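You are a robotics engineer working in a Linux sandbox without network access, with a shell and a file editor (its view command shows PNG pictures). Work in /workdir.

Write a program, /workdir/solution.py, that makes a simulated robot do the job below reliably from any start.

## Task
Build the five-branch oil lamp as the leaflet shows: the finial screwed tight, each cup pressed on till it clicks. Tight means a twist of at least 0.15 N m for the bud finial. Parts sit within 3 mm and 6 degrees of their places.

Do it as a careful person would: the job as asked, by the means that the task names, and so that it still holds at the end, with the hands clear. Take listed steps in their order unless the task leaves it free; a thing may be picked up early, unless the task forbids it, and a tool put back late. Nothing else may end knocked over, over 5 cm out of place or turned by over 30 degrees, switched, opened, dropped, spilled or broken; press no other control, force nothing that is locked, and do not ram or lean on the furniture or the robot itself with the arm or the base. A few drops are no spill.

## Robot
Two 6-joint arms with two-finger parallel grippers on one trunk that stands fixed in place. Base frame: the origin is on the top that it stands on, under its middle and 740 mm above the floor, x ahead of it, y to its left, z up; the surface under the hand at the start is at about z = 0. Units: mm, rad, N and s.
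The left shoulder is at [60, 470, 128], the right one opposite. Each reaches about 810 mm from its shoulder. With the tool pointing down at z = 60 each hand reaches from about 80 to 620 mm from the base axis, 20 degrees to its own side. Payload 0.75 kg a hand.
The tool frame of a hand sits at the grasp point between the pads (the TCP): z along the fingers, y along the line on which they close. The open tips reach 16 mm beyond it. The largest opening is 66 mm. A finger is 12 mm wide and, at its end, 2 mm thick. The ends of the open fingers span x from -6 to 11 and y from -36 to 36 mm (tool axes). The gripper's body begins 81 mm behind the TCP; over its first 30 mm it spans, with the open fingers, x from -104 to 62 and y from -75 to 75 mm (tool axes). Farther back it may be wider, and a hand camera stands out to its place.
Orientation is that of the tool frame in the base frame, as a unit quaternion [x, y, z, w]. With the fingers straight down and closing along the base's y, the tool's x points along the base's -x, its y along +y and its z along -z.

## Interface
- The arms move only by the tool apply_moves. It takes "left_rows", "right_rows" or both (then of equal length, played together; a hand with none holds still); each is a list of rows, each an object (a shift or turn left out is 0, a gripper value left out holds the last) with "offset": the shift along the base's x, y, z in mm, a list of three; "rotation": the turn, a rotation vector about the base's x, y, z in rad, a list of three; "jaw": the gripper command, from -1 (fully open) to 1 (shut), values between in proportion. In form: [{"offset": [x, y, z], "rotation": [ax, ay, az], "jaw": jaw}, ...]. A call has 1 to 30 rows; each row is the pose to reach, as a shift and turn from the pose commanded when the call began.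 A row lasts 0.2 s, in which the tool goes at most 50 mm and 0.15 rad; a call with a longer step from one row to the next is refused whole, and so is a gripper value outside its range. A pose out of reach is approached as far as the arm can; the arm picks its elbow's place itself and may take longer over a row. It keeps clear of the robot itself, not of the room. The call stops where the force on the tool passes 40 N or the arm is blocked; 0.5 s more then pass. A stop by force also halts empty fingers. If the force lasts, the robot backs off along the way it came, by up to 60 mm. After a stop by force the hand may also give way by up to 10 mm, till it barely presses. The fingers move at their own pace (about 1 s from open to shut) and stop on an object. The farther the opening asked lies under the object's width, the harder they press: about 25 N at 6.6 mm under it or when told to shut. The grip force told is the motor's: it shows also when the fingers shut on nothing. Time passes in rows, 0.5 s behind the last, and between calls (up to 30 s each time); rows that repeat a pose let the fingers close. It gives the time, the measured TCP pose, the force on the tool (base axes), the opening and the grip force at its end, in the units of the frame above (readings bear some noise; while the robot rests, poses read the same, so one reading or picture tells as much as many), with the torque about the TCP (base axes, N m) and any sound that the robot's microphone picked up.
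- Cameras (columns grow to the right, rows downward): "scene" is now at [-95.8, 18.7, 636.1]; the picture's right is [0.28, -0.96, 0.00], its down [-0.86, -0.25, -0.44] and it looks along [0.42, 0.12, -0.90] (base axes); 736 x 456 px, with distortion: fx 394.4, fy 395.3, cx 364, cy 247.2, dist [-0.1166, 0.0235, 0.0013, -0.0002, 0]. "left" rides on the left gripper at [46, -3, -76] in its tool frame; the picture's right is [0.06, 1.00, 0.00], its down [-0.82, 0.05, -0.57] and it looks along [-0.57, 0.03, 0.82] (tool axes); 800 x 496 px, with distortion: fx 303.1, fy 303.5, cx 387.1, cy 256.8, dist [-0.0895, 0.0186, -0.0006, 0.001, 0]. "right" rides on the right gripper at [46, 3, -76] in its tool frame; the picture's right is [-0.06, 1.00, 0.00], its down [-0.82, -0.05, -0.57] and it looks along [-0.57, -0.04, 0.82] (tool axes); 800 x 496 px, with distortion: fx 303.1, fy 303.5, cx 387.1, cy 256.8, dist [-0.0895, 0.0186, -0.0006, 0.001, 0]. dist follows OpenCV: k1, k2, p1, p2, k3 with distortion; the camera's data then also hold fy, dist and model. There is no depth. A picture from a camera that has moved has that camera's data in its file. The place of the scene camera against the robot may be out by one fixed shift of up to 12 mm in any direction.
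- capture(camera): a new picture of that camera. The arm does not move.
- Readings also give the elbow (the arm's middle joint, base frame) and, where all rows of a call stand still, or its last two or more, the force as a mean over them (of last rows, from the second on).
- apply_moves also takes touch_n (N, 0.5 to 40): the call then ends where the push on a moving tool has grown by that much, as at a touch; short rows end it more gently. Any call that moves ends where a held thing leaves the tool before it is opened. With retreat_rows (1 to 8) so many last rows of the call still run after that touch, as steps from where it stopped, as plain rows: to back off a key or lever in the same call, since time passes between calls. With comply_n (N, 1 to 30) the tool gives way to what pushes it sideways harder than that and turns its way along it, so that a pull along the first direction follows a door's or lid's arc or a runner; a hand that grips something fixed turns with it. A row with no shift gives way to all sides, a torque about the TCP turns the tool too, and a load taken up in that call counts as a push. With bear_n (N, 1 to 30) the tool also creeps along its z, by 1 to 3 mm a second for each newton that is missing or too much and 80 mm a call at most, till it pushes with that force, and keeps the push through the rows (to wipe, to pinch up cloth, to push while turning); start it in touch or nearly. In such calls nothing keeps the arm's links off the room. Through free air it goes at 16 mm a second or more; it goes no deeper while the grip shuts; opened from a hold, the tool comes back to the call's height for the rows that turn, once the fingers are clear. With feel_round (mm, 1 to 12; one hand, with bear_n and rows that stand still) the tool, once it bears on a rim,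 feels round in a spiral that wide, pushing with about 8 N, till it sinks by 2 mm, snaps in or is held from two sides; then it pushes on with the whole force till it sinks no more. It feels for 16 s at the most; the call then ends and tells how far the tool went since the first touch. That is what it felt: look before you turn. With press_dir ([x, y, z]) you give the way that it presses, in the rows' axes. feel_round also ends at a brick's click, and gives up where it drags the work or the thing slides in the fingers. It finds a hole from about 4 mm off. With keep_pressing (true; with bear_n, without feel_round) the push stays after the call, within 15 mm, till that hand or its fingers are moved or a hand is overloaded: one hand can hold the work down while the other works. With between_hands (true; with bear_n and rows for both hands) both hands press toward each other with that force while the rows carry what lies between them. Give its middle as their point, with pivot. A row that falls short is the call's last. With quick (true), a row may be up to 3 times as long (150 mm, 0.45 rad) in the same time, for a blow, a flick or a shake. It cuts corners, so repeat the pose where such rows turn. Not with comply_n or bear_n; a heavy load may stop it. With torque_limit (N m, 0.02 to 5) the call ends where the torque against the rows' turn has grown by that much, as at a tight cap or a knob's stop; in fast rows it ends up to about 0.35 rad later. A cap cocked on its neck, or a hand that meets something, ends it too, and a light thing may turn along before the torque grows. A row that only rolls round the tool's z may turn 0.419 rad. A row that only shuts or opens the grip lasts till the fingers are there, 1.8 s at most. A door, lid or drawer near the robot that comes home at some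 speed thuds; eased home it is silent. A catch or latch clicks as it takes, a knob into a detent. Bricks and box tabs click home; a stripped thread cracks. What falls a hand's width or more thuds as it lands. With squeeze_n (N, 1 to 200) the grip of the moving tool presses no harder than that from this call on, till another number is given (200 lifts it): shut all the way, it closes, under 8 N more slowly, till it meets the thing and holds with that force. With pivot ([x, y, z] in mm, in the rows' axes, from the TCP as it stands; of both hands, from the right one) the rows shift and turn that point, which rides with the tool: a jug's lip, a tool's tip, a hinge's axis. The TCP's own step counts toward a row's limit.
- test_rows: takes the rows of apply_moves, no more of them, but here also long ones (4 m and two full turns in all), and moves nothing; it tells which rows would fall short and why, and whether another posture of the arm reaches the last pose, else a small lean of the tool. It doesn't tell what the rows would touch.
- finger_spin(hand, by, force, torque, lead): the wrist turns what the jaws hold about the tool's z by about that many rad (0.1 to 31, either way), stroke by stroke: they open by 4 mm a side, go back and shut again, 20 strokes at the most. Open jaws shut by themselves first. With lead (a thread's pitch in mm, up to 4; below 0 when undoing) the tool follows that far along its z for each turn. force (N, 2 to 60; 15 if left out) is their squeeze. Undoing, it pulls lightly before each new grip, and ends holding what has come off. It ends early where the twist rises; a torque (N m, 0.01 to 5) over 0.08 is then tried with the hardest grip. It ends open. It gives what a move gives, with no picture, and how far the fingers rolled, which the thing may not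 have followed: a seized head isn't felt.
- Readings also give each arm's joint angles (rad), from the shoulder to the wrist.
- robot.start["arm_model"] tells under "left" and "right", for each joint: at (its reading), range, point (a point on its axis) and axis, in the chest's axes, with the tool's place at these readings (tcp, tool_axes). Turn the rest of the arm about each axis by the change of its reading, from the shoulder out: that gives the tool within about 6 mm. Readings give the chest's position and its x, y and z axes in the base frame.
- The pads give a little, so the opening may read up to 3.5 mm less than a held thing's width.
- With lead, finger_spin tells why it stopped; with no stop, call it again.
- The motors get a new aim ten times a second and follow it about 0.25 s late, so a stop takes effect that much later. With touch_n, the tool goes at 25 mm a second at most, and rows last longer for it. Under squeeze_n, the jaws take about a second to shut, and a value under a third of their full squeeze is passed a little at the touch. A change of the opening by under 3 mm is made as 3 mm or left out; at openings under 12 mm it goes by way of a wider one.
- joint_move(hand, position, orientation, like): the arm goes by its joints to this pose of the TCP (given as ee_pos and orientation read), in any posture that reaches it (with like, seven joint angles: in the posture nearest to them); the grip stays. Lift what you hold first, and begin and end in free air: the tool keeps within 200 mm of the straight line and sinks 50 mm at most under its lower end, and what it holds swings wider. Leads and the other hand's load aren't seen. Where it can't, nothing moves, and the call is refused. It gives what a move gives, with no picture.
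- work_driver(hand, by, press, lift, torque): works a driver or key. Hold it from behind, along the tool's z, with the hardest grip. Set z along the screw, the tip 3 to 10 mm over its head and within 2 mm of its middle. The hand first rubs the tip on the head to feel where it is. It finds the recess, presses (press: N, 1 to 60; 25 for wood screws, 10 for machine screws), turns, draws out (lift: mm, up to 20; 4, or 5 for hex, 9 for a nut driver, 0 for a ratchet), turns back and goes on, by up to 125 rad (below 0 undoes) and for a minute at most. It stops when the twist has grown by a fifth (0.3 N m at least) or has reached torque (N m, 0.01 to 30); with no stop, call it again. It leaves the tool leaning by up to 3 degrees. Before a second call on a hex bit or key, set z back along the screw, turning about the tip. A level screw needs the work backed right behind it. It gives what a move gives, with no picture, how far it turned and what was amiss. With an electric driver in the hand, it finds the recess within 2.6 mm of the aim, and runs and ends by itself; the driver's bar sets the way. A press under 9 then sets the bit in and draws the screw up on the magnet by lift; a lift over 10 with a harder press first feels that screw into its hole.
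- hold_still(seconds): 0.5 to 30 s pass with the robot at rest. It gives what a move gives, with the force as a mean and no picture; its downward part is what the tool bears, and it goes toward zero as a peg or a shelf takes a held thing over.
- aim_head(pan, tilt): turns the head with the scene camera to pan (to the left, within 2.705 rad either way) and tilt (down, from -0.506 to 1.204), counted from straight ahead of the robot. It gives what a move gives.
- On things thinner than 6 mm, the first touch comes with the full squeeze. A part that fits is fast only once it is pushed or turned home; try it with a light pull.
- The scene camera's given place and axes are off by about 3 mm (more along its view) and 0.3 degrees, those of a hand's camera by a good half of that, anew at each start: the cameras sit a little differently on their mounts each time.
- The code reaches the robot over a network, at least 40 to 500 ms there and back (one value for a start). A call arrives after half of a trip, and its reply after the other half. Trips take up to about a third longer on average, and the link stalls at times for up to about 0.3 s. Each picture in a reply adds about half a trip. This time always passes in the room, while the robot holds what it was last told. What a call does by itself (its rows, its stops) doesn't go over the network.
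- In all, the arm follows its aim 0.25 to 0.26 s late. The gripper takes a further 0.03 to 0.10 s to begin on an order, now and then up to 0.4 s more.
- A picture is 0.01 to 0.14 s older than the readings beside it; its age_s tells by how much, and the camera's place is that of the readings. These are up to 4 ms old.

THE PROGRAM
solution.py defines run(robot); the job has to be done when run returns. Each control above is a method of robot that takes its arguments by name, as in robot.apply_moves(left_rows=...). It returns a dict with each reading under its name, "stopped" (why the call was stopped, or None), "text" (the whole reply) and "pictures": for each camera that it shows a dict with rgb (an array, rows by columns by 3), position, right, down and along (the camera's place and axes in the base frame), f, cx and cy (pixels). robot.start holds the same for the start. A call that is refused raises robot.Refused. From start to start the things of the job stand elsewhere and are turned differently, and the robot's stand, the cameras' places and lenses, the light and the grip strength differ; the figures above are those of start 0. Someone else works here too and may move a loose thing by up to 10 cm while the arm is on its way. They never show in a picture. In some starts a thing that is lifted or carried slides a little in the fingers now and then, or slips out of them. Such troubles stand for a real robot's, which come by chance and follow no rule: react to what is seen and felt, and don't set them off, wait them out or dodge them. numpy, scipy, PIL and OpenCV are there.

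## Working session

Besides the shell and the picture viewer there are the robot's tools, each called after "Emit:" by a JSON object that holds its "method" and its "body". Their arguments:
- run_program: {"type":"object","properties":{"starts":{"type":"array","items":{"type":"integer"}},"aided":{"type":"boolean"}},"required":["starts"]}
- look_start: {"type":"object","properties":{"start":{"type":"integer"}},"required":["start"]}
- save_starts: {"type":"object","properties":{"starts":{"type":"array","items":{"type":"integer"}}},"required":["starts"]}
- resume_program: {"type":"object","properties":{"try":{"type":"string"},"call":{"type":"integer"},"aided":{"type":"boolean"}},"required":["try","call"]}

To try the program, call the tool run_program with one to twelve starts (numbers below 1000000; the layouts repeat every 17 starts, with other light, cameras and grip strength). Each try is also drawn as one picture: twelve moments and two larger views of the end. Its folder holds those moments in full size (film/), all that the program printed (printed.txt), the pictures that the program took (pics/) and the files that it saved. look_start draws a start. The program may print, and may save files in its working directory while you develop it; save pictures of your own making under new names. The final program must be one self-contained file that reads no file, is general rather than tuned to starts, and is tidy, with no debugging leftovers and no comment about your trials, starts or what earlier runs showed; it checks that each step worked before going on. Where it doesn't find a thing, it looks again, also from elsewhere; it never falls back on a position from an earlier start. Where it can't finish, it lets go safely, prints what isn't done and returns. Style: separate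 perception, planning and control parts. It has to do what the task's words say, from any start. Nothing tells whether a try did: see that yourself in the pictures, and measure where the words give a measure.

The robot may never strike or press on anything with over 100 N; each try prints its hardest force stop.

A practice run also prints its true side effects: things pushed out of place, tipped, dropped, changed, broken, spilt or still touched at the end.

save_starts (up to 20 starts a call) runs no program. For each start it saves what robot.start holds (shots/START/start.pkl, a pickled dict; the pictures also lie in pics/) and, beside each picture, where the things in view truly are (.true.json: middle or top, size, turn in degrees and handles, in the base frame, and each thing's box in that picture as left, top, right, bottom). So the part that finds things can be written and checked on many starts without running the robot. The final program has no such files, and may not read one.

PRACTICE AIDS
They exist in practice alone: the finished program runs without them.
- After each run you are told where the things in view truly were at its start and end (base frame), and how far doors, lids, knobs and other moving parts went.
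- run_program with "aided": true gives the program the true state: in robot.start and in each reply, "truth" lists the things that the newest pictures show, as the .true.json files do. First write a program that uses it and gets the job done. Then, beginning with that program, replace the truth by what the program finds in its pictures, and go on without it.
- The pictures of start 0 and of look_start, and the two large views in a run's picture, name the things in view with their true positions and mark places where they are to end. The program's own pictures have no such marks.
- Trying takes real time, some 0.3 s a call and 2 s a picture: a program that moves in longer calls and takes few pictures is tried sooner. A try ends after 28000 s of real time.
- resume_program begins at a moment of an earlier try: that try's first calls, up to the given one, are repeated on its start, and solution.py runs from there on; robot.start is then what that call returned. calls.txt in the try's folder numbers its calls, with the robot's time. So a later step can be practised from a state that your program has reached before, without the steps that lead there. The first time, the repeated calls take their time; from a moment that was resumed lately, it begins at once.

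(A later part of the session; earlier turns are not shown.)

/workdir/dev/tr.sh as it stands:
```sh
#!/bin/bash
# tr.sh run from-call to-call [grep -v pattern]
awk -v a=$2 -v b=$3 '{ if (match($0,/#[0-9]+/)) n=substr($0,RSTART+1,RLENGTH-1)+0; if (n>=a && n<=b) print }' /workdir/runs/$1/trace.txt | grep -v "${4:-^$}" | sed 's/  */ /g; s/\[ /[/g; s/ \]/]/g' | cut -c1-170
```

```bash
cd /workdir; cat src/70_control.py src/75_scout.py src/80_porter.py
```

```text
# ======================================================================================
# Control, part 1: driving one soft arm
# ======================================================================================


class Setback(Exception):
    """A step did not go as meant; it may be tried again after a fresh look."""


class Arm:
    """Keeps track of one arm and leads it so that the tool, not just the command, arrives."""

    ROW_SHIFT, ROW_TURN, MOST_ROWS = 40.0, 0.135, 30
    BREAKAWAY = 0.0008  # the joint motion that is worth taking up the whole of a joint's friction for
    THINNEST = 4.0  # fingers that shut farther than this are empty
    SMOOTH_JOINTS = [0, 2, 4]  # the others stick too much for small steps

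    def __init__(self, robot, name):
        self.robot, self.name = robot, name
        self.linkage = self.nominal = Linkage(SHOULDERS[name])
        self.hand, self.held = Frame(np.eye(4)), None
        self.tare = 0.0  # the lift that friction and load feign in free air
        self.drive = np.zeros(6)  # the way that each joint was last driven, from -1 to 1
        self.shut = self.clicked = False
        self.in_free_air = True
        self.read(robot.start)
        self.aim = self.joints + self.sag(self.joints)
        self.linkage = Linkage(SHOULDERS[name], inverse(self.pose) @ camera_pose(robot.start["pictures"][name]))
        self.parking = self.nominal.posture(0, 250, 290)

    @property
    def pose(self):
        return self.hand.pose

    @property
    def parked(self):
        return abs(self.joints - self.parking).max() < 0.1

    @property
    def squeezing(self):
        return self.shut and self.opening > self.THINNEST

    @property
    def lag(self):
        """How far each joint's command lies beyond what merely bears the arm's weight."""
        return self.aim - self.sag(self.joints) - self.joints

    @property
    def load(self):
        return WEIGHTS[self.held.shape] if self.held else 0.0

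    @property
    def lift(self):
        """The upward force that the shoulder's torque tells of; the other joints' friction stays out of it."""
        wrist = apply(self.pose, -Linkage.HAND * UP) - self.linkage.shoulder
        return self.force[2] - wrist[2] * (self.force[:2] @ wrist[:2]) / (wrist[:2] @ wrist[:2])

    @property
    def pressure(self):
        return self.lift - self.tare

    def load_bodies(self):
        return [Body(self.held.shape, self.held.world)] if self.held else []

    def sag(self, joints):
        shoulder, elbow = self.linkage.levers(joints)
        return 1e-5 * np.array([0, 1000 - (7.6 + 0.55 * self.load) * shoulder, -(2.4 + 0.25 * self.load) * elbow, 0, 0, 0])

    def friction(self, joints):
        """The lag that each joint can be trusted to bear without moving."""
        return 0.00085 * np.array([2.3, 2.5 + 0.04 * self.linkage.levers(joints)[0], 7, 1.5, 3.8, 1.5])

    def excess(self):
        """The part of the lag that friction does not account for."""
        friction = self.friction(self.joints)
        return self.lag - np.clip(self.lag, -friction, friction)

    def locate(self, measured_pose):
        self.joints = self.nominal.joints(measured_pose)
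        self.hand.pose = self.linkage.pose(self.joints)

    def read(self, reply):
        position, orientation, self.opening, force, torque = (
            reply[f"{self.name}_{key}"] for key in ("ee_pos", "orientation", "opening", "wrist_force", "wrist_torque"))
        self.force, self.torque = np.array(force, float), np.array(torque, float)
        heard = " ".join(line for line in reply["text"].splitlines() if line.startswith("heard"))
        self.clicked |= "snap" in heard or "click" in heard
        self.locate(from_twist([*position, *Rotation.from_quat(orientation).as_rotvec()]))

    def look(self):
        picture = self.robot.capture(camera=self.name)["pictures"][self.name]
        self.locate(camera_pose(picture) @ inverse(self.linkage.mount))
        view = View(picture, self.linkage.camera(self.joints))
        view.screens = arm_bodies(self.linkage, self.joints, self.opening)[3:]
        for finger in view.screens:
            finger.attach(view)
        return view

    def send(self, aims, opening=None):
        """Commands the joint angles one after the other, splitting steps that are too long for one row."""
        rows = [self.aim]
        for aim in aims:
            step = difference(self.nominal.pose(aim), self.nominal.pose(rows[-1]))
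            count = int(max(norm(step[:3]) / 47, norm(step[3:]) / 0.144)) + 1
            rows.extend(np.linspace(rows[-1], aim, count + 1)[1:])
        for first in range(1, len(rows), self.MOST_ROWS):
            self.play(rows[first:first + self.MOST_ROWS], opening)

    def play(self, aims, opening):
        begin = self.nominal.pose(self.aim)
        steps = [difference(self.nominal.pose(aim), begin).tolist() for aim in aims]
        rows = [{"offset": step[:3], "rotation": step[3:]} for step in steps]
        if opening is not None:
            rows[0]["jaw"] = float(np.clip(1 - 2 * opening / OPEN, -1, 1))
            self.shut = opening == 0
        reply = self.robot.apply_moves(**{f"{self.name}_rows": rows})
        self.read(reply)
        self.aim = self.joints if reply["stopped"] else aims[-1]
        if self.held and not self.squeezing:
            name, self.held = self.held.shape.name, None
            raise Setback(f"the {name} slipped out of the fingers")
        if reply["stopped"]:
            raise Setback(reply["stopped"])

    def anchor(self):
        """Commands the present aim outright; rows only add steps to it, and a stop leaves it unknown."""
        pose = self.nominal.pose(self.aim)
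        with suppress(self.robot.Refused):
            self.read(self.robot.joint_move(hand=self.name, position=pose[:3, 3].tolist(),
                                            orientation=Rotation.from_matrix(pose[:3, :3]).as_quat().tolist()))

    def follow(self, path, opening=None):
        """Leads the joints along the path; the command runs ahead by what sag and friction take."""
        lag, before, aims = self.lag - self.excess(), self.joints, []
        self.in_free_air = False
        for joints in path:
            friction = self.friction(joints)
            lag = np.clip(lag + friction * (joints - before) / self.BREAKAWAY, -friction, friction)
            aims.append(joints + self.sag(joints) + lag)
            before, self.drive = joints, lag / friction
        self.send(aims, opening)
        self.tare = self.lift
        self.check_arrival(path[-1])

    def check_arrival(self, goal, most_miss=20.0):
        """An arm that has not got to its goal is not left pushing toward it."""
        if norm(difference(self.linkage.pose(goal), self.pose)[:3]) > most_miss:
            self.linkage.barred.append(goal)
            self.aim = self.aim - self.excess()
            self.anchor()
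            raise Setback("the arm was held up on its way")

    def swing(self, goal, opening=None):
        """Moves straight in joint space through free air, easing in and out."""
        probes = [self.linkage.pose(joints) for joints in np.linspace(self.joints, goal, 9)]
        steps = np.array([difference(after, before) for before, after in zip(probes, probes[1:])])
        rows = 8 * max(norm(steps[:, :3], axis=1).max() / self.ROW_SHIFT,
                       norm(steps[:, 3:], axis=1).max() / self.ROW_TURN)
        shares = np.cumsum([0.5] + [1] * int(max(rows - 0.3, 0)) + [0.6, 0.2, 0])
        self.follow(self.joints + np.outer(shares / shares[-1], goal - self.joints), opening)
        self.aim = self.aim - self.excess()
        self.in_free_air = True

    def glide(self, goal, pace=15.0):
        """Moves the tool on a straight line, by so many mm a row."""
        step = difference(goal, self.pose)
        if norm(step[3:]) < 0.005:
            step[3:] = 0
        count = int(max(norm(step[:3]) / pace, norm(step[3:]) / self.ROW_TURN)) + 1
        shares = np.minimum(np.arange(1, count + 2) / count, 1)
        self.follow(self.linkage.joints(np.array([displaced(self.pose, share * step) for share in shares])))

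    def nudge(self, step, point=None, stir=0.0):
        """Shifts a point that rides with the tool (else the TCP) by a few mm; the tool's lean gives a little.

        With stir, the tool circles round the new place, at first so many mm off it, and twists to and fro.
        """
        local = np.zeros(3) if point is None else apply(inverse(self.pose), point)
        axes, friction = np.eye(6)[self.SMOOTH_JOINTS], self.friction(self.joints)
        rates = np.array([apply(self.linkage.pose(self.joints + 1e-4 * axis), local) - apply(self.pose, local)
                          for axis in axes]) / 1e-4
        change = np.linalg.solve(rates @ rates.T + 100 * np.eye(3), rates @ step) @ axes
        before, self.drive = self.drive, np.clip(self.drive + change / (2 * self.BREAKAWAY), -1, 1)
        aim, circling = self.aim + change + 0.8 * friction * (self.drive - before), []
        if stir:
            swings = stir / np.array([norm(rates[0]), np.inf, np.inf, np.inf, norm(rates[2]), 50])
            phases = np.arange(12)[:, None] * np.pi / 3 + [0, 0, 0, 0, np.pi / 2, np.pi / 4]
            circling = aim + (swings + friction * (swings > 0)) * np.sin(phases) * ramp(phases, 15, 8)
            self.drive[swings > 0] = 0
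        self.send([*circling, aim, aim])

    def retare(self):
        """Takes note of a reading in free air."""
        self.tare += np.clip(self.pressure, -2, 2) / 2

    def push(self, step):
        """Shifts the command, whatever the tool does: against something the push grows with it."""
        joints = self.linkage.joints(shift(*step) @ self.pose)
        aim = self.aim + joints - self.joints + self.sag(joints) - self.sag(self.joints)
        self.send([aim, aim])

    def roll(self, angle):
        count = int(abs(angle) / self.ROW_TURN) + 1
        self.send(self.aim + np.outer(np.arange(1, count + 1) / count, [0, 0, 0, 0, 0, angle]))

    def trim(self, goal, sideways=1.2, upward=1.5):
        """Takes out what is left of the way to the goal."""
        for _ in range(6):
            miss = difference(goal, self.pose)[:3]
            if norm(miss[:2]) < sideways and abs(miss[2]) < upward:
                return
            if norm(miss) > 5:
                self.glide(goal, 5)
            else:
                self.nudge(0.8 * miss)

    def grip(self, opening):
        self.send([self.aim], opening)
# ======================================================================================
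# Control, part 2: getting about and looking round
# ======================================================================================


class Scout:
    """Both arms, one at work while the other is parked, and the head."""

    # Bearing toward the other arm, distance, height, pitch, sway and roll of a hand that looks over the table.
    LOOKOUTS = ((0.95, 250, 290, -0.2, 0, 0), (0.6, 400, 260, 0, 0, -1.3), (0.15, 380, 130, 0.1, 0, -1.4),
                (0.7, 240, 140, 0.2, 0.45, 0), (0.7, 240, 140, 0.2, -0.45, 0), (0.95, 400, 260, 0, 0, 1.5),
                (1.25, 400, 250, -0.1, 0, 0.3))
    HEAD_TILT = 1.0

    def __init__(self, robot):
        self.robot = robot
        self.arms = [Arm(robot, name) for name in SHOULDERS]
        self.bench = Bench(self.arms)
        self.planner = Planner(self.bench, self.arms)
        self.head_pan, self.head_error = None, np.eye(4)
        self.surveyed = False

    def travel(self, arm, goal, opening=None):
        room, widest = self.planner.room(arm), max(arm.opening, opening or 0)
        for stops in ([arm.joints, goal], [arm.joints, arm.parking, goal]):
            legs = [room.route(start, end, widest, arm.held) for start, end in zip(stops, stops[1:])]
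            if all(leg is not None for leg in legs):
                break
        else:
            arm.in_free_air = room.clearance(arm.joints, widest, arm.held) > 10
            raise Setback("there is no free way for the arm")
        for joints in np.concatenate(legs):
            arm.swing(joints, opening)

    def park(self, arms):
        for arm in arms:
            if not arm.parked:
                self.travel(arm, arm.parking)
                arm.anchor()

    def make_way(self, arm):
        self.park(other for other in self.arms if other is not arm)

    def withdraw(self, arm, way=APPROACH):
        """Draws the empty hand back from what lies at its fingers."""
        near = [body for body in self.bench.loose + self.bench.lamp if body.distance(apply(arm.pose, PAD)) < 10]
        room = self.planner.room(arm, near)
        margin = min(room.clearance(arm.joints, arm.opening), 0) - 2
        arm.glide(arm.pose @ shift(z=-room.free_way(arm.pose, -arm.pose[:3, 2], way, arm.opening, margin=margin)), 12)

    def overview(self, pan=0.0):
        if pan != self.head_pan:
            self.robot.aim_head(pan=pan, tilt=self.HEAD_TILT)
            self.head_pan = pan
        picture = self.robot.capture(camera="scene")["pictures"]["scene"]
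        view = View(picture, self.head_error @ camera_pose(picture))
        for arm in self.arms:
            view.screens += arm_bodies(arm.linkage, arm.joints, arm.opening)[1:] + arm.load_bodies()
        return view

    def lookouts(self, count=None):
        """Each arm in turn, with pictures of its camera from all over its side of the table."""
        for arm in self.arms:
            inward = -np.sign(arm.linkage.shoulder[1])
            for lookout in self.LOOKOUTS[:count]:
                joints = arm.linkage.posture(*np.multiply(lookout, [inward, 1, 1, 1, inward, inward]))
                if not arm.held and self.planner.room(arm).clearance(joints, OPEN) > 20:
                    self.travel(arm, joints, OPEN)
                    yield arm, arm.look()
            self.park([arm])

    def survey(self):
        """Raises the arms out of the way, finds all things and measures the robot's own errors by them."""
        for arm in self.arms if self.head_pan is None else ():
            arm.swing(arm.joints - [0, 0.13, 0, 0, 0, 0])
            arm.swing(arm.parking)
        self.park(self.arms)
        view = self.overview()
        given = view.pose
        self.bench.review(view)
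        survey = Survey(self.bench, view)
        for arm, shot in self.lookouts():
            survey.add(arm, shot)
        survey.finish()
        self.head_error = view.pose @ inverse(given) @ self.head_error
        self.surveyed = True

    def take_stock(self):
        try:
            self.park(self.arms)
        finally:
            self.bench.review(self.overview())

    def search(self, shape):
        """Looks for a part all over the table, with the hands and with the head, and then on the lamp."""
        views = [self.overview(pan) for pan in (0, 0.6, -0.6)] + [view for _, view in self.lookouts()]
        self.bench.recount(views)
        self.bench.find_on_lamp(shape, views)
        if shape in self.bench.missing():
            raise Setback(f"a {shape.name} is nowhere to be seen")

    def examine(self, piece):
        """Measures a piece of the lamp from close by with empty hands; gives the pictures."""
        views = []
        for arm, joints in self.planner.viewpoints(piece):
            self.make_way(arm)
            self.travel(arm, joints, OPEN)
            views.append(arm.look())
        views = views or [self.overview()]
        self.bench.locate_lamp(views, piece, unrest=1.0)
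        return views

    def verify(self, part):
        """Takes a closer look at a mounted part that did not show as it should."""
        views = self.examine(part)
        if not self.bench.sits(part, views):
            self.bench.unmount(part)
            self.bench.find_on_lamp(part.shape, views)
            raise Setback(f"a {part.shape.name} does not sit in its place")

    def check_lamp(self):
        """Looks the lamp over from three sides to see that every cup, and so every branch, is still in its place."""
        views = [self.overview()] + [view for _, view in self.lookouts(2)]
        if not self.bench.locate_lamp(views, self.bench.foot, unrest=1.0):
            raise Setback("the lamp is not where it was")
        for part in self.bench.mounted(CUP):
            if not self.bench.sits(part, views):
                self.verify(part)
        self.park(self.arms)
# ======================================================================================
# Control, part 3: carrying parts
# ======================================================================================


class Porter(Scout):
    def close_in(self, move):
        """Brings the hand to a part, looking at the part on the way."""
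        arm, part, grip = move.arm, move.part, move.grip
        self.bench.respin(part, move.spin)
        self.make_way(arm)
        self.travel(arm, arm.linkage.joints(part.world @ grip.pose @ shift(z=-grip.approach)), grip.opening)
        views, self.bench.witnesses = [], []
        for way in (0.3 * grip.approach, 0):
            views.append(arm.look())
            if not self.bench.locate(part, views):
                self.bench.lose(part, views[-1])
                raise Setback(f"the {part.shape.name} is not where it was")
            arm.glide(shift(z=1) @ part.world @ grip.pose @ shift(z=-way), 4 + way / 2)
        arm.trim(part.world @ grip.pose)
        arm.check_arrival(arm.linkage.joints(part.world @ grip.pose), 6)

    def grasp(self, move):
        move.arm.grip(0)
        if abs(move.arm.opening - move.grip.width + 1) > 3.5:
            move.arm.grip(move.grip.opening)
            raise Setback(f"the fingers did not get hold of the {move.part.shape.name}")

    def pick(self, move):
        arm, part, grip = move.arm, move.part, move.grip
        self.close_in(move)
        self.grasp(move)
        pads = shift(*PAD)  # they square the part up, but for what lies in their own plane
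        left = to_twist(inverse(arm.pose @ pads) @ part.world @ grip.pose @ pads) * [1, 0, 1, 0, 1, 0]
        part.attach(arm.hand, arm.pose @ pads @ from_twist(left) @ inverse(grip.pose @ pads))
        self.bench.loose.remove(part)
        arm.held = part
        arm.glide(shift(z=50) @ arm.pose, 10)
        self.check_hold(arm)

    def check_hold(self, arm, view=None):
        if not self.bench.locate_held(arm.held, view or arm.look()):
            raise Setback(f"the {arm.held.shape.name} does not show in the hand as it should")

    def carry(self, arm, station):
        """Brings what the arm holds into the free air at a station."""
        self.travel(arm, arm.linkage.joints(shift(*station.lead) @ station.pose @ inverse(arm.held.pose)))

    def sink(self, arm, tip, mouth, depth, sideways=0.7, force=7.0, stirs=0):
        """Lowers the tip of what is held in small steps to so far under the mouth; False if it meets something.

        Where it catches at the mouth, it is stirred up to so many times.
        """
        for _ in range(30):
            point = apply(arm.held.world, tip)
            miss, height = (mouth - point)[:2], (point - mouth)[2]
            if height < -depth:
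                return True
            if height > 2:
                arm.retare()
            if stirs and height < 2 and arm.pressure > force / 2:
                stirs -= 1
                arm.nudge(np.zeros(3), point, stir=1.5)
            elif arm.pressure > force:
                return False
            else:
                steering = height > -1.5
                aligned = not steering or norm(miss) < sideways + 0.4 * max(height, 0)
                arm.nudge([*(0.7 * miss * steering), -np.clip(abs(height) / 2, 1.2, 3) if aligned else -0.3], point)
        return False

    def release(self, arm, opening, way=APPROACH):
        """Opens the fingers; what they held must have been given its new place."""
        arm.held = None
        arm.grip(opening)
        self.withdraw(arm, way)

    def set_down(self, arm, station, opening):
        part, middle = arm.held, apply(station.pose, arm.held.shape.middle)
        self.carry(arm, station)
        if self.bench.locate_held(part, arm.look()):
            arm.glide(shift(z=6) @ station.pose @ inverse(part.pose), 8)
        self.sink(arm, part.shape.middle, middle, 0.3, sideways=4, force=5)
        part.attach(None, shift(*(part.middle - middle)[:2]) @ station.pose)
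        self.bench.loose.append(part)
        self.release(arm, opening)
        self.bench.locate(part, [arm.look()])

    def put_away(self, arm):
        station = self.planner.place_for_load(arm)
        if station is None:
            raise Setback(f"there is no place to set the {arm.held.shape.name} down")
        self.set_down(arm, station, min(arm.opening + 20, OPEN))

    def slide_foot(self, move):
        arm, foot = move.arm, move.part
        self.close_in(move)
        self.grasp(move)
        step = (move.station.pose - foot.world)[:2, 3]
        goal, sunk = shift(*step) @ arm.pose, 0.0
        for _ in range(int(norm(step) / 2) + 2):
            before, left = arm.pose, (goal - arm.pose)[:2, 3]
            if left @ unit(step) < 2:
                break
            depth = np.clip(1 + 1.5 * (arm.pose - goal)[2, 3], 0, 6)  # the fingers tend to ride up the neck
            arm.push([*(unit(left) * min(norm(left), 8)), sunk - depth])
            foot.pose, sunk = shift(*(arm.pose - before)[:2, 3]) @ foot.pose, depth
        arm.glide(arm.pose)
        self.release(arm, move.grip.opening)
        if not self.bench.locate(foot, [arm.look()]):
            raise Setback("the foot did not come along")

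    def retreat(self):
        """After a setback, brings each hand into free air: up with what it carries, else open and back."""
        for arm in self.arms:
            if arm.held and not arm.in_free_air:
                arm.grip(0)
                x, y, z = (arm.held.world - self.bench.foot.world)[:3, 3]
                way = max(25, (ROD_TOP + 25 - z) * (np.hypot(x, y) < 8))
                way = self.planner.room(arm).free_way(arm.pose, UP, way, arm.opening, margin=-2)
                arm.glide(shift(z=way) @ arm.pose, 8)
            elif not arm.in_free_air:
                if arm.squeezing:
                    arm.grip(min(arm.opening + 18, OPEN))
                self.withdraw(arm)
            arm.in_free_air = True
```

View /workdir/runs/044_start54/film.png

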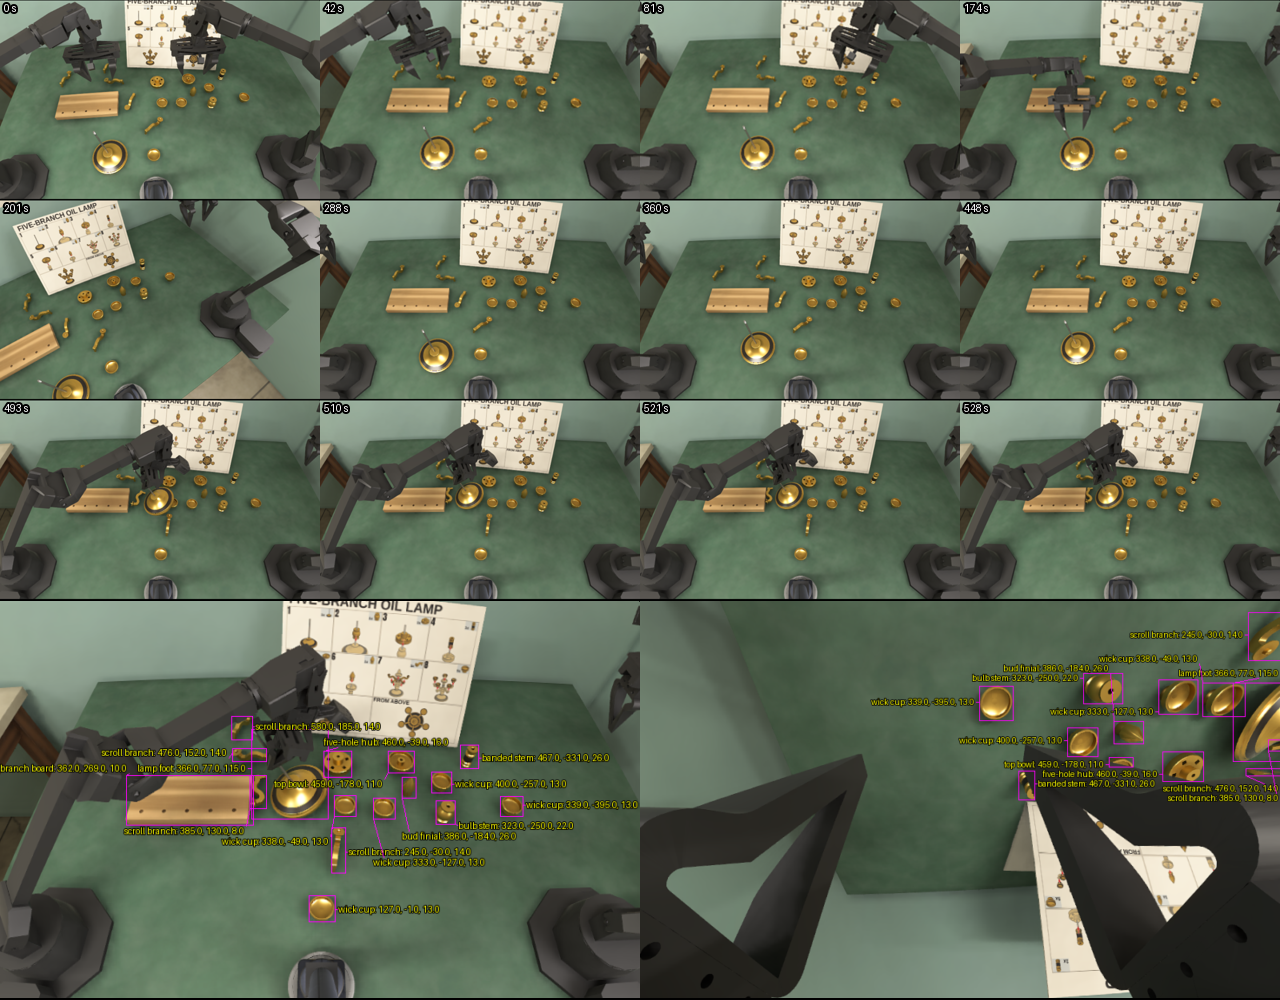

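```bash
cd /workdir/dev; ./tr.sh 044_start54 30 70; echo ...; ./tr.sh 044_start54 160 200
```

```text
 .swing #31 miss [0.26 0.91 -2.01] F [-7.6 -10.5 -7.] p0.0 ex [0. 0. 0.]
 .swing #33 miss [-0.09 -0.23 0.69] F [-3. -12.4 -7.5] p0.0 ex [0. 0. 0.]
 .swing #35 miss [0.93 -1.32 1.62] F [8.8 1.3 7.3] p0.0 ex [0. 0. 0.]
 take_stock #36 t400
 slide_foot #37 t434 left lamp foot at [140. 153. 100.] grip [0. 0. 38.] lean 0.80i -> table [220. 153. 0.] q [-0.81 0.52 1.67 -0.5 1.59 2.53]
 close_in #37 t434
 .swing #38 miss [1.16 -0.72 0.3] F [-1.7 3.3 2.] p0.0 ex [0. 0. 0.]
 locate v39 True [0.88] 0.88 [0.35 -0.11 0.03 -0.04 0.11 0.]
 .glide #40 miss [-0.48 0.53 -0.12 0.14 0.18 0.31] F [2.5 -0.9 3.5] p0.0 ex [-1. 0.4 -0.4]
 locate v41 True [0.88 0.87] 0.87 [0.02 0.03 0.18 0. -0.11 0.]
 .glide #42 miss [-0.48 0.36 1.12 0.07 0.09 0.23] F [1.1 -1.3 2.6] p0.0 ex [-0.7 0.4 -0.2]
 .trim #42 miss [-0.48 0.36 0.12 0.07 0.09 0.23] F [1.1 -1.3 2.6] p0.0 ex [-0.7 0.4 -0.2]
 .grip #43 37.30 F [2.3 2.4 9.9] p7.6 ex [-0.8 -0.4 -0.7]
 .push #44 [8. 0.01 -1.] at [147.16 152.84 47.93] F [-8.7 7.6 10.5] p9.8 ex [3.2 2.2 -2.3]
 !! STOP stopped in row 2 (left hand): the held thing left the tool; the commanded pose is now the measured one
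 !! SETBACK stopped in row 2 (left hand): the held thing left the tool; the commanded pose is now the measured one #45
retreat #45 t466
 .glide #46 miss [-2.14 1.17 -5.58 1.19 0.8 0.23] F [-7.7 7.5 0.5] p0.0 ex [-0.3 0.3 -4.6]
step #46 t469
 take_stock #46 t469
 .swing #47 miss [-1.53 2.56 -3.52] F [7. -0.9 0.9] p0.0 ex [0. 0. 0.]
 slide_foot #49 t488 left lamp foot at [141. 153. 100.] grip [0. 0. 38.] lean 0.80i -> table [221. 153. 0.] q [-0.81 0.52 1.66 -0.5 1.59 2.53]
 close_in #49 t488
 .swing #50 miss [-0.29 -0.64 1.91] F [1.5 0.8 2.8] p0.0 ex [0. 0. 0.]
 locate v51 True [0.9] 0.90 [-3.53 -0.06 -0.24 -0. 0.05 -0.]
 .glide #52 miss [-0.84 -0.17 -0.57 -0.2 0.25 -0.18] F [7.3 -7.5 -3.3] p0.0 ex [-0.8 -0.2 -0.4]
 locate v53 True [0.9 0.87] 0.88 [-0.19 0.07 0.17 0. -0.08 0.]
 .glide #54 miss [-1.24 0.28 -1.1 0.31 0.46 -0.38] F [5.6 -0.7 6.2] p0.0 ex [-1.2 0.1 -1.8]
 .nudge #55 [-0.99 0.22 -1.68] at [144.27 151.73 48.21] F [4.7 0.2 7.9] p1.9 ex [-2.4 0.6 -1.9]
 .nudge #56 [-1.02 0.71 -1.05] at [143.23 151.42 48.23] F [8.8 -3.2 10.3] p3.5 ex [-2.4 1.8 -2.8]
 .nudge #57 [-0.18 0.96 -1.06] at [143.8 152.02 47.1] F [6.7 -3.1 8.] p1.4 ex [-2.8 2.2 -2.7]
 .trim #57 miss [-0.8 0.61 -0.2 0.33 0.35 -0.9] F [6.7 -3.1 8.] p1.4 ex [-2.8 2.2 -2.7]
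 .grip #58 37.00 F [7.3 -0.5 15.9] p9.6 ex [-2.8 1.5 -3.2]
 .push #59 [8. -0. -1.] at [143.99 152.61 47.68] F [-7.1 7.1 13.4] p9.3 ex [2.2 3.3 -5.3]
 !! STOP stopped in row 2 (left hand): the held thing left the tool; the commanded pose is now the measured one
 !! SETBACK stopped in row 2 (left hand): the held thing left the tool; the commanded pose is now the measured one #60
retreat #60 t520
 .glide #61 miss [-1.54 2.22 -6.01 1.2 0.94 -0.02] F [-7.6 7.6 0.] p0.0 ex [-0.6 1.2 -5.2]
step #61 t522
 take_stock #61 t522
 .swing #62 miss [-0.32 2.28 -2.77] F [3. -1.1 -3.3] p0.0 ex [-0. 0. 0.]
 search #64 t532
 .swing #70 miss [-0.91 0.14 -0.1] F [-4. 7. -6.7] p0.0 ex [0. 0. 0.]
...
 .swing #161 miss [-0.5 -0.36 -3.65] F [-6.6 -10.1 -7.4] p0.0 ex [0. 0. 0.]
 .swing #163 miss [-0.43 -0.98 -2.64] F [-1.5 -5.7 -2.1] p0.0 ex [0. 0. 0.]
 .swing #165 miss [-1.19 -0.3 1.61] F [8.1 1. 5.6] p0.0 ex [0. 0. 0.]
step #166 t899
 take_stock #166 t899
 slide_foot #168 t932 left lamp foot at [157. 148. 100.] grip [0. 0. 38.] lean 0.75i -> table [218. 148. 0.] q [-1.25 0.66 1.41 0.26 1.81 0.31]
 close_in #168 t932
 .swing #169 miss [-0.1 0.72 -2.97] F [-2.3 11.7 0.2] p0.0 ex [0. 0. 0.]
 locate v170 True [0.92] 0.92 [0.64 4.6 -0.1 0.02 0.08 -0.]
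 .glide #171 miss [1.61 1.9 2.21 -0.15 -0.1 0.09] F [2.6 -14.1 -3.3] p0.0 ex [1.3 1.9 2.1]
 locate v172 True [0.92 0.85] 0.88 [-0.43 0. 0.12 -0.13 0.04 -0.]
 .glide #173 miss [0.77 1.44 2.36 -0.1 -0.17 -0.01] F [2.6 -12.9 -3.3] p0.0 ex [0.9 1. 2.]
 .nudge #174 [0.62 1.15 1.09] at [158.32 144.59 44.79] F [0.8 -4.4 -4.2] p0.2 ex [0.2 -0. 1.2]
 .trim #174 miss [-0.44 -0.89 -0.8 -0.53 -0.19 -0.18] F [0.8 -4.4 -4.2] p0.2 ex [0.2 -0. 1.2]
 .grip #175 35.60 F [-1.4 -7.2 0.] p4.1 ex [1. 0.2 0.8]
 .push #176 [7.98 -0.61 -1.] at [157.74 144.88 46.51] F [-8.2 0.9 0.] p5.3 ex [8.1 2. 0.4]
 .push #177 [7.98 -0.63 -0.48] at [166.74 144.31 48.65] F [-7.2 5.2 0.4] p6.3 ex [7.1 1.8 0.5]
 .push #178 [7.97 -0.65 -3.2] at [172.89 143.64 50.09] F [-10.8 9.6 3.5] p10.2 ex [9.2 1. 0.7]
 !! STOP stopped in row 2 (left hand): the held thing left the tool; the commanded pose is now the measured one
 !! SETBACK stopped in row 2 (left hand): the held thing left the tool; the commanded pose is now the measured one #179
retreat #179 t961
 .glide #180 miss [0.59 1.67 1.97 0.85 -0.07 0.18] F [-3.6 17.7 -15.4] p0.0 ex [0.1 1.5 2.]
step #180 t964
 take_stock #180 t964
 !! STOP stopped in row 4 (left hand): the force on the tool passed its limit at 40 N (the readings are from after the stop); the commanded pose is now the measured one
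 !! SETBACK stopped in row 4 (left hand): the force on the tool passed its limit at 40 N (the readings are from after the stop); the commanded pose is now the measured on
retreat #182 t968
 .glide #183 miss [2.49 4.59 0.4 1.26 0.19 0.61] F [-6. 19.3 -14.4] p0.0 ex [1.3 3.1 1.1]
step #183 t971
 take_stock #183 t971
 .swing #184 miss [2.06 5.1 17.41] F [1.5 -5.1 -18.9] p0.0 ex [0. 0. 0.]
 !! STOP stopped in row 3 (left hand): the force on the tool passed its limit at 40 N (the readings are from after the stop); the commanded pose is now the measured one
 review v186 gone ['wick cup [339. -49. 13.] lean 0.00', 'scroll branch [244. -9. 14.] lean 0.26'] new [] missing ['lamp foot', 'scroll branch', 'wick cup'] 
 !! SETBACK stopped in row 3 (left hand): the force on the tool passed its limit at 40 N (the readings are from after the stop); the commanded pose is now the measured on
retreat #186 t979
 .glide #187 miss [-1.63 3.11 -7.69 0.97 0.36 -0.04] F [-10.3 25.3 -21.9] p0.0 ex [-1.2 2.3 -12.8]
step #187 t982
 take_stock #187 t982
 !! STOP stopped in row 4 (left hand): the force on the tool passed its limit at 40 N (the readings are from after the stop); the commanded pose is now the measured one
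 review v189 gone [] new ['scroll branch [246. -30. 14.] lean 0.26'] missing ['wick cup'] 
 !! SETBACK stopped in row 4 (left hand): the force on the tool passed its limit at 40 N (the readings are from after the stop); the commanded pose is now the measured on
retreat #189 t988
 .glide #190 miss [4.64 5.65 -3.16 0.32 0.19 1.04] F [-12.1 23.6 -22.8] p0.0 ex [3.8 5.4 -11.1]
step #190 t992
 take_stock #190 t992
 !! STOP stopped in row 4 (left hand): the force on the tool passed its limit at 40 N (the readings are from after the stop); the commanded pose is now the measured one
 review v192 gone ['scroll branch [359. 78. 14.] lean 0.26'] new ['scroll branch [367. 92. 9.] lean 1.45', 'wick cup [339. -49. 13.] lean 0.00'] missing [] 
 !! SETBACK stopped in row 4 (left hand): the force on the tool passed its limit at 40 N (the readings are from after the stop); the commanded pose is now the measured on
retreat #192 t998
 .glide #193 miss [0.37 1.47 -0.98 -0.1 0.37 0.24] F [-4.3 8.4 -15.4] p0.0 ex [-0.5 1.5 -4.]
step #193 t1002
 take_stock #193 t1002
 !! STOP stopped in row 3 (left hand): the force on the tool passed its limit at 40 N (the readings are from after the stop); the commanded pose is now the measured one
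 review v195 gone [] new [] missing ['lamp foot'] 
 !! SETBACK stopped in row 3 (left hand): the force on the tool passed its limit at 40 N (the readings are from after the stop); the commanded pose is now the measured on
retreat #195 t1005
 .glide #196 miss [-1.48 -0.89 2.13 -0.17 0.19 -0.21] F [-1.9 2.3 -14.5] p0.0 ex [-0.8 0.3 0.2]
step #196 t1008
 take_stock #196 t1008
 !! STOP stopped in row 3 (left hand): the force on the tool passed its limit at 40 N (the readings are from after the stop); the commanded pose is now the measured one
 !! SETBACK stopped in row 3 (left hand): the force on the tool passed its limit at 40 N (the readings are from after the stop); the commanded pose is now the measured on
retreat #198 t1012
 .glide #199 miss [1.23 4.71 2.65 0.65 0.03 0.31] F [0.9 -0.9 -10.9] p0.0 ex [0.6 2.2 0.7]
step #199 t1014
 take_stock #199 t1014
 !! STOP stopped in row 3 (left hand): the force on the tool passed its limit at 40 N (the readings are from after the stop); the commanded pose is now the measured one
 review v201 gone ['scroll branch [367. 92. 9.] lean 1.45'] new ['scroll branch [368. 126. 29.] lean 1.45'] missing ['lamp foot'] 
```

```bash
cd /workdir; cat src/30_parts.py src/60_grips.py
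```

```text
# ======================================================================================
# The lamp's parts and the robot's hand
# ======================================================================================

ROD_TOP = 200.0
TENON_LENGTH = 13.0
PIN_X, PIN_SEAT, PIN_TOP = 66.0, 27.3, 33.3
SOCKETS = [turn(z=2 * np.pi * k / 5) @ shift(21.0, 0, 15.1) for k in range(5)]

FOOT = Shape("lamp foot", [
    Lathe([(0, 0), (62, 0), (62, 4.9), (57.8, 5.9), (56.8, 7.9), (56, 9.6), (44.7, 14), (27.1, 23.8),
           (17.4, 32.1), (15.2, 35.9), (16.5, 38.5), (16.5, 39.6), (0, 39.6)], dark=[5]),
    Lathe([(0, 39.6), (3, 39.6), (3, ROD_TOP - 1), (2, ROD_TOP), (0, ROD_TOP)], brass=False)])
BULB = Shape("bulb stem", [
    Lathe([(3.3, 0), (14, 0), (14, 3.8), (10.3, 6.8), (15.2, 12.9), (17.5, 17.1), (18, 22), (17.1, 27.9),
           (14.2, 32.7), (10.4, 37.1), (14, 40.1), (14, 44), (4.1, 44), (3.3, 43.1)], dark=[13])],
    rests=[(0, 0), (0, 1.57)])
HUB = Shape("five-hole hub", [
    Lathe([(3.2, 0), (30, 0), (31, 1), (31, 13.8), (30, 15.1), (12, 15.1), (12, 31), (3.2, 31)], dark=[7])],
    period=2 * np.pi / 5, rests=[(0, 0), (0, 2.42), (0, np.pi)], sockets=SOCKETS)
BANDED = Shape("banded stem", [
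    Lathe([(3.3, 0), (11.5, 0), (11.5, 4), (9, 6), (9, 11), (11.5, 13), (9, 15.5), (10.8, 18), (10.8, 34),
           (9, 36.5), (11.5, 39), (9, 41), (9, 46), (11.5, 48), (11.5, 52), (4.1, 52), (3.3, 51)],
          dark=[7, 16])],
    rests=[(0, 0), (0, 1.57)])
BOWL = Shape("top bowl", [
    Lathe([(3.2, 0), (12.9, 0), (12.9, 3.3), (27.9, 11), (27.9, 19.6), (28.5, 19.7), (28.2, 21.3),
           (25.9, 21.3), (25.9, 13.5), (8, 10.5), (8, 22), (3.2, 22)], dark=[11])],
    rests=[(0, 0), (0, np.pi)])
FINIAL = Shape("bud finial", [
    Lathe([(0, 0), (11, 0), (8.1, 12.1), (0, 12.1)]),
    Faceted([(0, 12.1), (8.2, 12.1), (13, 16.9), (12.9, 29.6), (1, 52), (0, 52)], facets=8)],
    period=np.pi / 4, rests=[(0, 0), (0, 1.57)])
CUP = Shape("wick cup", [
    Lathe([(0, 0), (11.7, 0), (11.7, 1.4), (8, 6.9), (20.9, 14.8), (20.9, 24.4), (21.5, 24.6), (20.9, 26),
           (18.8, 26), (18.8, 17.1), (0, 12)])],
    rests=[(0, 0), (0, 1.01), (0, np.pi)])
BRANCH = Shape("scroll branch", [
    Prism([(-5, 0), (6.9, 0), (10.9, 1.3), (15, 3.7), (19, 7), (22.8, 9.9), (28, 11.4), (33.2, 10.3),
           (38.2, 6.5), (43.3, 3.6), (48.2, 1.6), (53, 0.8), (57.9, 1.4), (62.8, 3.4), (67, 6.6), (69.7, 11.9),
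           (70.9, 18), (70.9, 22.6), (61.1, 22.6), (61.1, 18.2), (59.9, 13.9), (57.3, 11.5), (53.2, 10.5),
           (48.1, 12.1), (43.1, 15.1), (38.3, 18.5), (33.2, 20.8), (27.9, 21), (22.9, 20.3), (17.6, 18.4),
           (12.8, 14.9), (9.2, 11.6), (5.7, 10), (-1.5, 10), (-5, 7.6)], half=5.0),
    Prism([(-3.35, -TENON_LENGTH), (3.35, -TENON_LENGTH), (3.35, 0), (-3.35, 0)], half=3.35),
    Lathe([(0, 21.1), (6, 21.1), (11, 25.2), (11, PIN_SEAT), (3, PIN_SEAT), (3, PIN_TOP - 1), (2, PIN_TOP),
           (0, PIN_TOP)], x=PIN_X)],
    period=2 * np.pi, rests=[(0, 0.26), (1.57, -0.12), (-1.57, -0.12), (np.pi, -0.3)])
BRANCH_ASTRIDE = turn(y=-0.1)  # with the tenon on the table and the belly on the board

KIT = [FOOT, BULB, HUB, BANDED, BOWL, FINIAL] + 5 * [BRANCH] + 5 * [CUP]  # in the leaflet's order
SEATS = {BULB: (FOOT, [shift(z=39.8)]), HUB: (FOOT, [shift(z=83.8)]), BANDED: (FOOT, [shift(z=114.8)]),
         BOWL: (FOOT, [shift(z=166.8)]), FINIAL: (FOOT, [shift(z=188.8)]),
         BRANCH: (HUB, SOCKETS), CUP: (BRANCH, [shift(PIN_X, 0, PIN_SEAT)])}
WEIGHTS = {BULB: 2.3, HUB: 4.0, BANDED: 1.3, BOWL: 1.5, FINIAL: 1.3, BRANCH: 0.9, CUP: 0.8}
# How loosely each part sits: shifts and turns in its own axes.
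PLAY = {BULB: (0.3, 0), HUB: (0.3, [0, 0, 0.02]), BANDED: (0.3, 0), BOWL: (0.3, 0), FINIAL: (0.3, [0, 0, 0.05]),
        BRANCH: (0.5, 0.02), CUP: (0.5, [0.02, 0.02, 0])}
BRANCH_SETS = [turn(y=droop, z=yaw) for droop in (0.04, 0.01) for yaw in (0, 0.03, -0.03, 0.06, -0.06)]
MOST_SHIFT, MOST_LEAN = 3.0, np.radians(6)

BOARD_TOP = 20.0
BOARD = Shape("board", [Prism([(-55, 0), (55, 0), (55, BOARD_TOP), (-55, BOARD_TOP)], half=125)], spacing=7)
LEAFLET = Shape("leaflet", [Prism([(0, 0), (190, 0), (151, 260)], half=211, brass=False)], spacing=16)


def finger_shape(side):
    """One finger with its carriage, in the tool frame as it stands when the hand is shut."""
    blade = [(-2.5, 7.5, 0, 2, 16), (-16, 21, 2.5, 22, -25), (-27, 32, 4.5, 30, -58)]
    carriage = [(20, 27, 7, 28, -40), (20, 37, 7, 31, -50), (-20, 36, 7, 31, -60), (-20, 28, 7, 31, -80)]
    return Shape("finger", [Hull(*[(a, b, side * c, side * d, z) for a, b, c, d, z in layers])
                            for layers in (blade, carriage)])


FINGERS = {side: finger_shape(side) for side in (-1, 1)}
PALM = Shape("hand", [
    block((-22, 28), (-78, 78), (-110, -78)), block((-35, 32), (-20, 20), (-135, -85)),
    block((28, 62), (-12, 12), (-95, -72)), block((-115, -35), (-25, 25), (-145, -97)),
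    block((-30, 30), (-30, 30), (-230, -135))], spacing=12)
PALM_CORNERS = PALM.points[ConvexHull(PALM.points).vertices]
UPPER_ARM = Shape("upper arm", [block((-80, 30), (-35, 35), (0, 330))], spacing=20)
FOREARM = Shape("forearm", [block((-30, 30), (-35, 35), (-30, 300))], spacing=20)
ARM_BASE = Shape("arm base", [Lathe([(0, 0), (110, 0), (110, 14), (80, 14), (80, 90), (55, 160), (0, 160)])],
                 spacing=12)
MAST = Shape("mast", [Lathe([(0, 0), (58, 0), (58, 115), (0, 115)]),
                      Hull((-35, 35, -35, 35, 110), (-140, -60, -35, 35, 520))], spacing=12)
SHOULDERS = {"left": (60.0, 470.0, 128.0), "right": (60.0, -470.0, 128.0)}
OPEN = 66.0
PAD = np.array([2.5, 0.0, 10.0])  # the middle of the finger pads in the tool frame
# ======================================================================================
# Planning, part 1: the ways to hold each part
# ======================================================================================

APPROACH = 70.0  # how far before a part the open hand stops to look at it


class Grip:
    """The tool's pose in a part's frame, and the price of using it to carry and to mount the part."""

    def __init__(self, pose, width, price=0.0, mounting=np.inf, play=22.0, approach=APPROACH):
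        self.pose, self.width, self.price, self.mounting = pose, width, price, mounting
        self.opening, self.approach = min(width + play, OPEN), approach

    def suits(self, shape):
        """Whether the fingers, open and shut, stay out of the rest of the part."""
        return all(Body(finger, self.pose @ shift(y=side * opening / 2)).distance(shape.points).min() > -0.8
                   for side, finger in FINGERS.items() for opening in (self.width, self.opening))


def pinch(place, pitch):
    """The tool over a place, closing along its y, with the fingers leaning toward its x."""
    return place @ turn(y=np.pi - pitch) @ shift(*-PAD)


def round_grips(height, width, steepest, flattest, spins=(0.0,)):
    return [Grip(pinch(shift(z=height) @ turn(z=spin), pitch), width, 0.3 * abs(pitch - 0.3),
                 abs(pitch - 0.45) if steepest <= pitch <= flattest else np.inf)
            for pitch in (-0.75, -0.5, -0.25, 0, 0.15, 0.3, 0.45, 0.6, 0.75, 0.9) for spin in spins]


def branch_grips():
    """By the flat sides; by the dish, to turn it upright; and by the edges, while it lies on a side."""
    grips = []
    for facing, flip in ((1, np.eye(4)), (-1, turn(z=np.pi))):
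        for x, z in ((16, 10.8), (22, 14.5), (28, 16), (34, 15)):
            for outward in (-0.9, -0.7, -0.5, -0.25, 0, 0.2, 0.4, 0.5, 0.6, 0.7):
                gap = x + 70 * outward - 50  # between the hand and the bowl
                mounting = 0.03 * (x - 16) + 0.3 * ramp(gap, 10, 4) if gap > 4 and outward >= 0.4 else np.inf
                grips.append(Grip(pinch(shift(x, 0, z) @ flip, -facing * outward), 10, 0.01 * abs(x - 28),
                                  mounting, play=18))
        for pitch in np.linspace(-0.9, 0.9, 13):
            grips.append(Grip(pinch(shift(PIN_X, 0, 26) @ turn(z=np.pi / 2) @ flip, pitch), 22, 2.0, play=16))
        for x, z, slope, width in ((0, -1.5, 0, 23), (14, 9.5, -0.66, 10), (28, 16.2, 0, 10), (41, 10.8, 0.58, 10)):
            for side in (-1, 1):
                flank = shift(x, 0, z) @ turn(y=slope) @ turn(x=side * np.pi / 2) @ shift(z=3) @ flip
                grips += [Grip(pinch(flank, pitch), width, 1 + abs(pitch) + 0.04 * abs(x - 33), play=11)
                          for pitch in (-0.4, 0, 0.4)]
    return [grip for grip in grips if grip.suits(BRANCH)]


ON_FINIAL = shift(z=29) @ turn(z=np.pi / 8) @ turn(y=np.pi)
GRIPS = {
    FOOT: [Grip(pinch(shift(z=38), pitch), 36, abs(pitch - 0.9)) for pitch in (-0.75, 0.8, 0.9, 1.0, 1.1, 1.18)],
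    BULB: round_grips(22, 36, 0, 0.9),
    HUB: round_grips(26, 24, 0, 0.9, evenly(6, HUB.period)),
    BANDED: round_grips(36, 23, 0, 0.9),
    BOWL: round_grips(16, 56, 0, 0.9),
    FINIAL: round_grips(22, 24, 1, 0, [np.pi / 8]) + [Grip(ON_FINIAL, 24, mounting=0)],
    BRANCH: branch_grips(),
    CUP: round_grips(19, 42, 0, 0.75)}
FASTENING = {
    FINIAL: [Grip(ON_FINIAL, 24, play=16, approach=16)],
    CUP: [Grip(pinch(shift(z=17), pitch) @ shift(z=-6), 0, 2 * abs(pitch), play=0)
          for pitch in (-0.2, 0, 0.15, 0.3, 0.45)]}


def spins(shape):
    """The turns about its axis that leave a shape as it is."""
    return np.array([turn(z=angle) for angle in evenly(round(2 * np.pi / shape.period) if shape.period else 24)])
```

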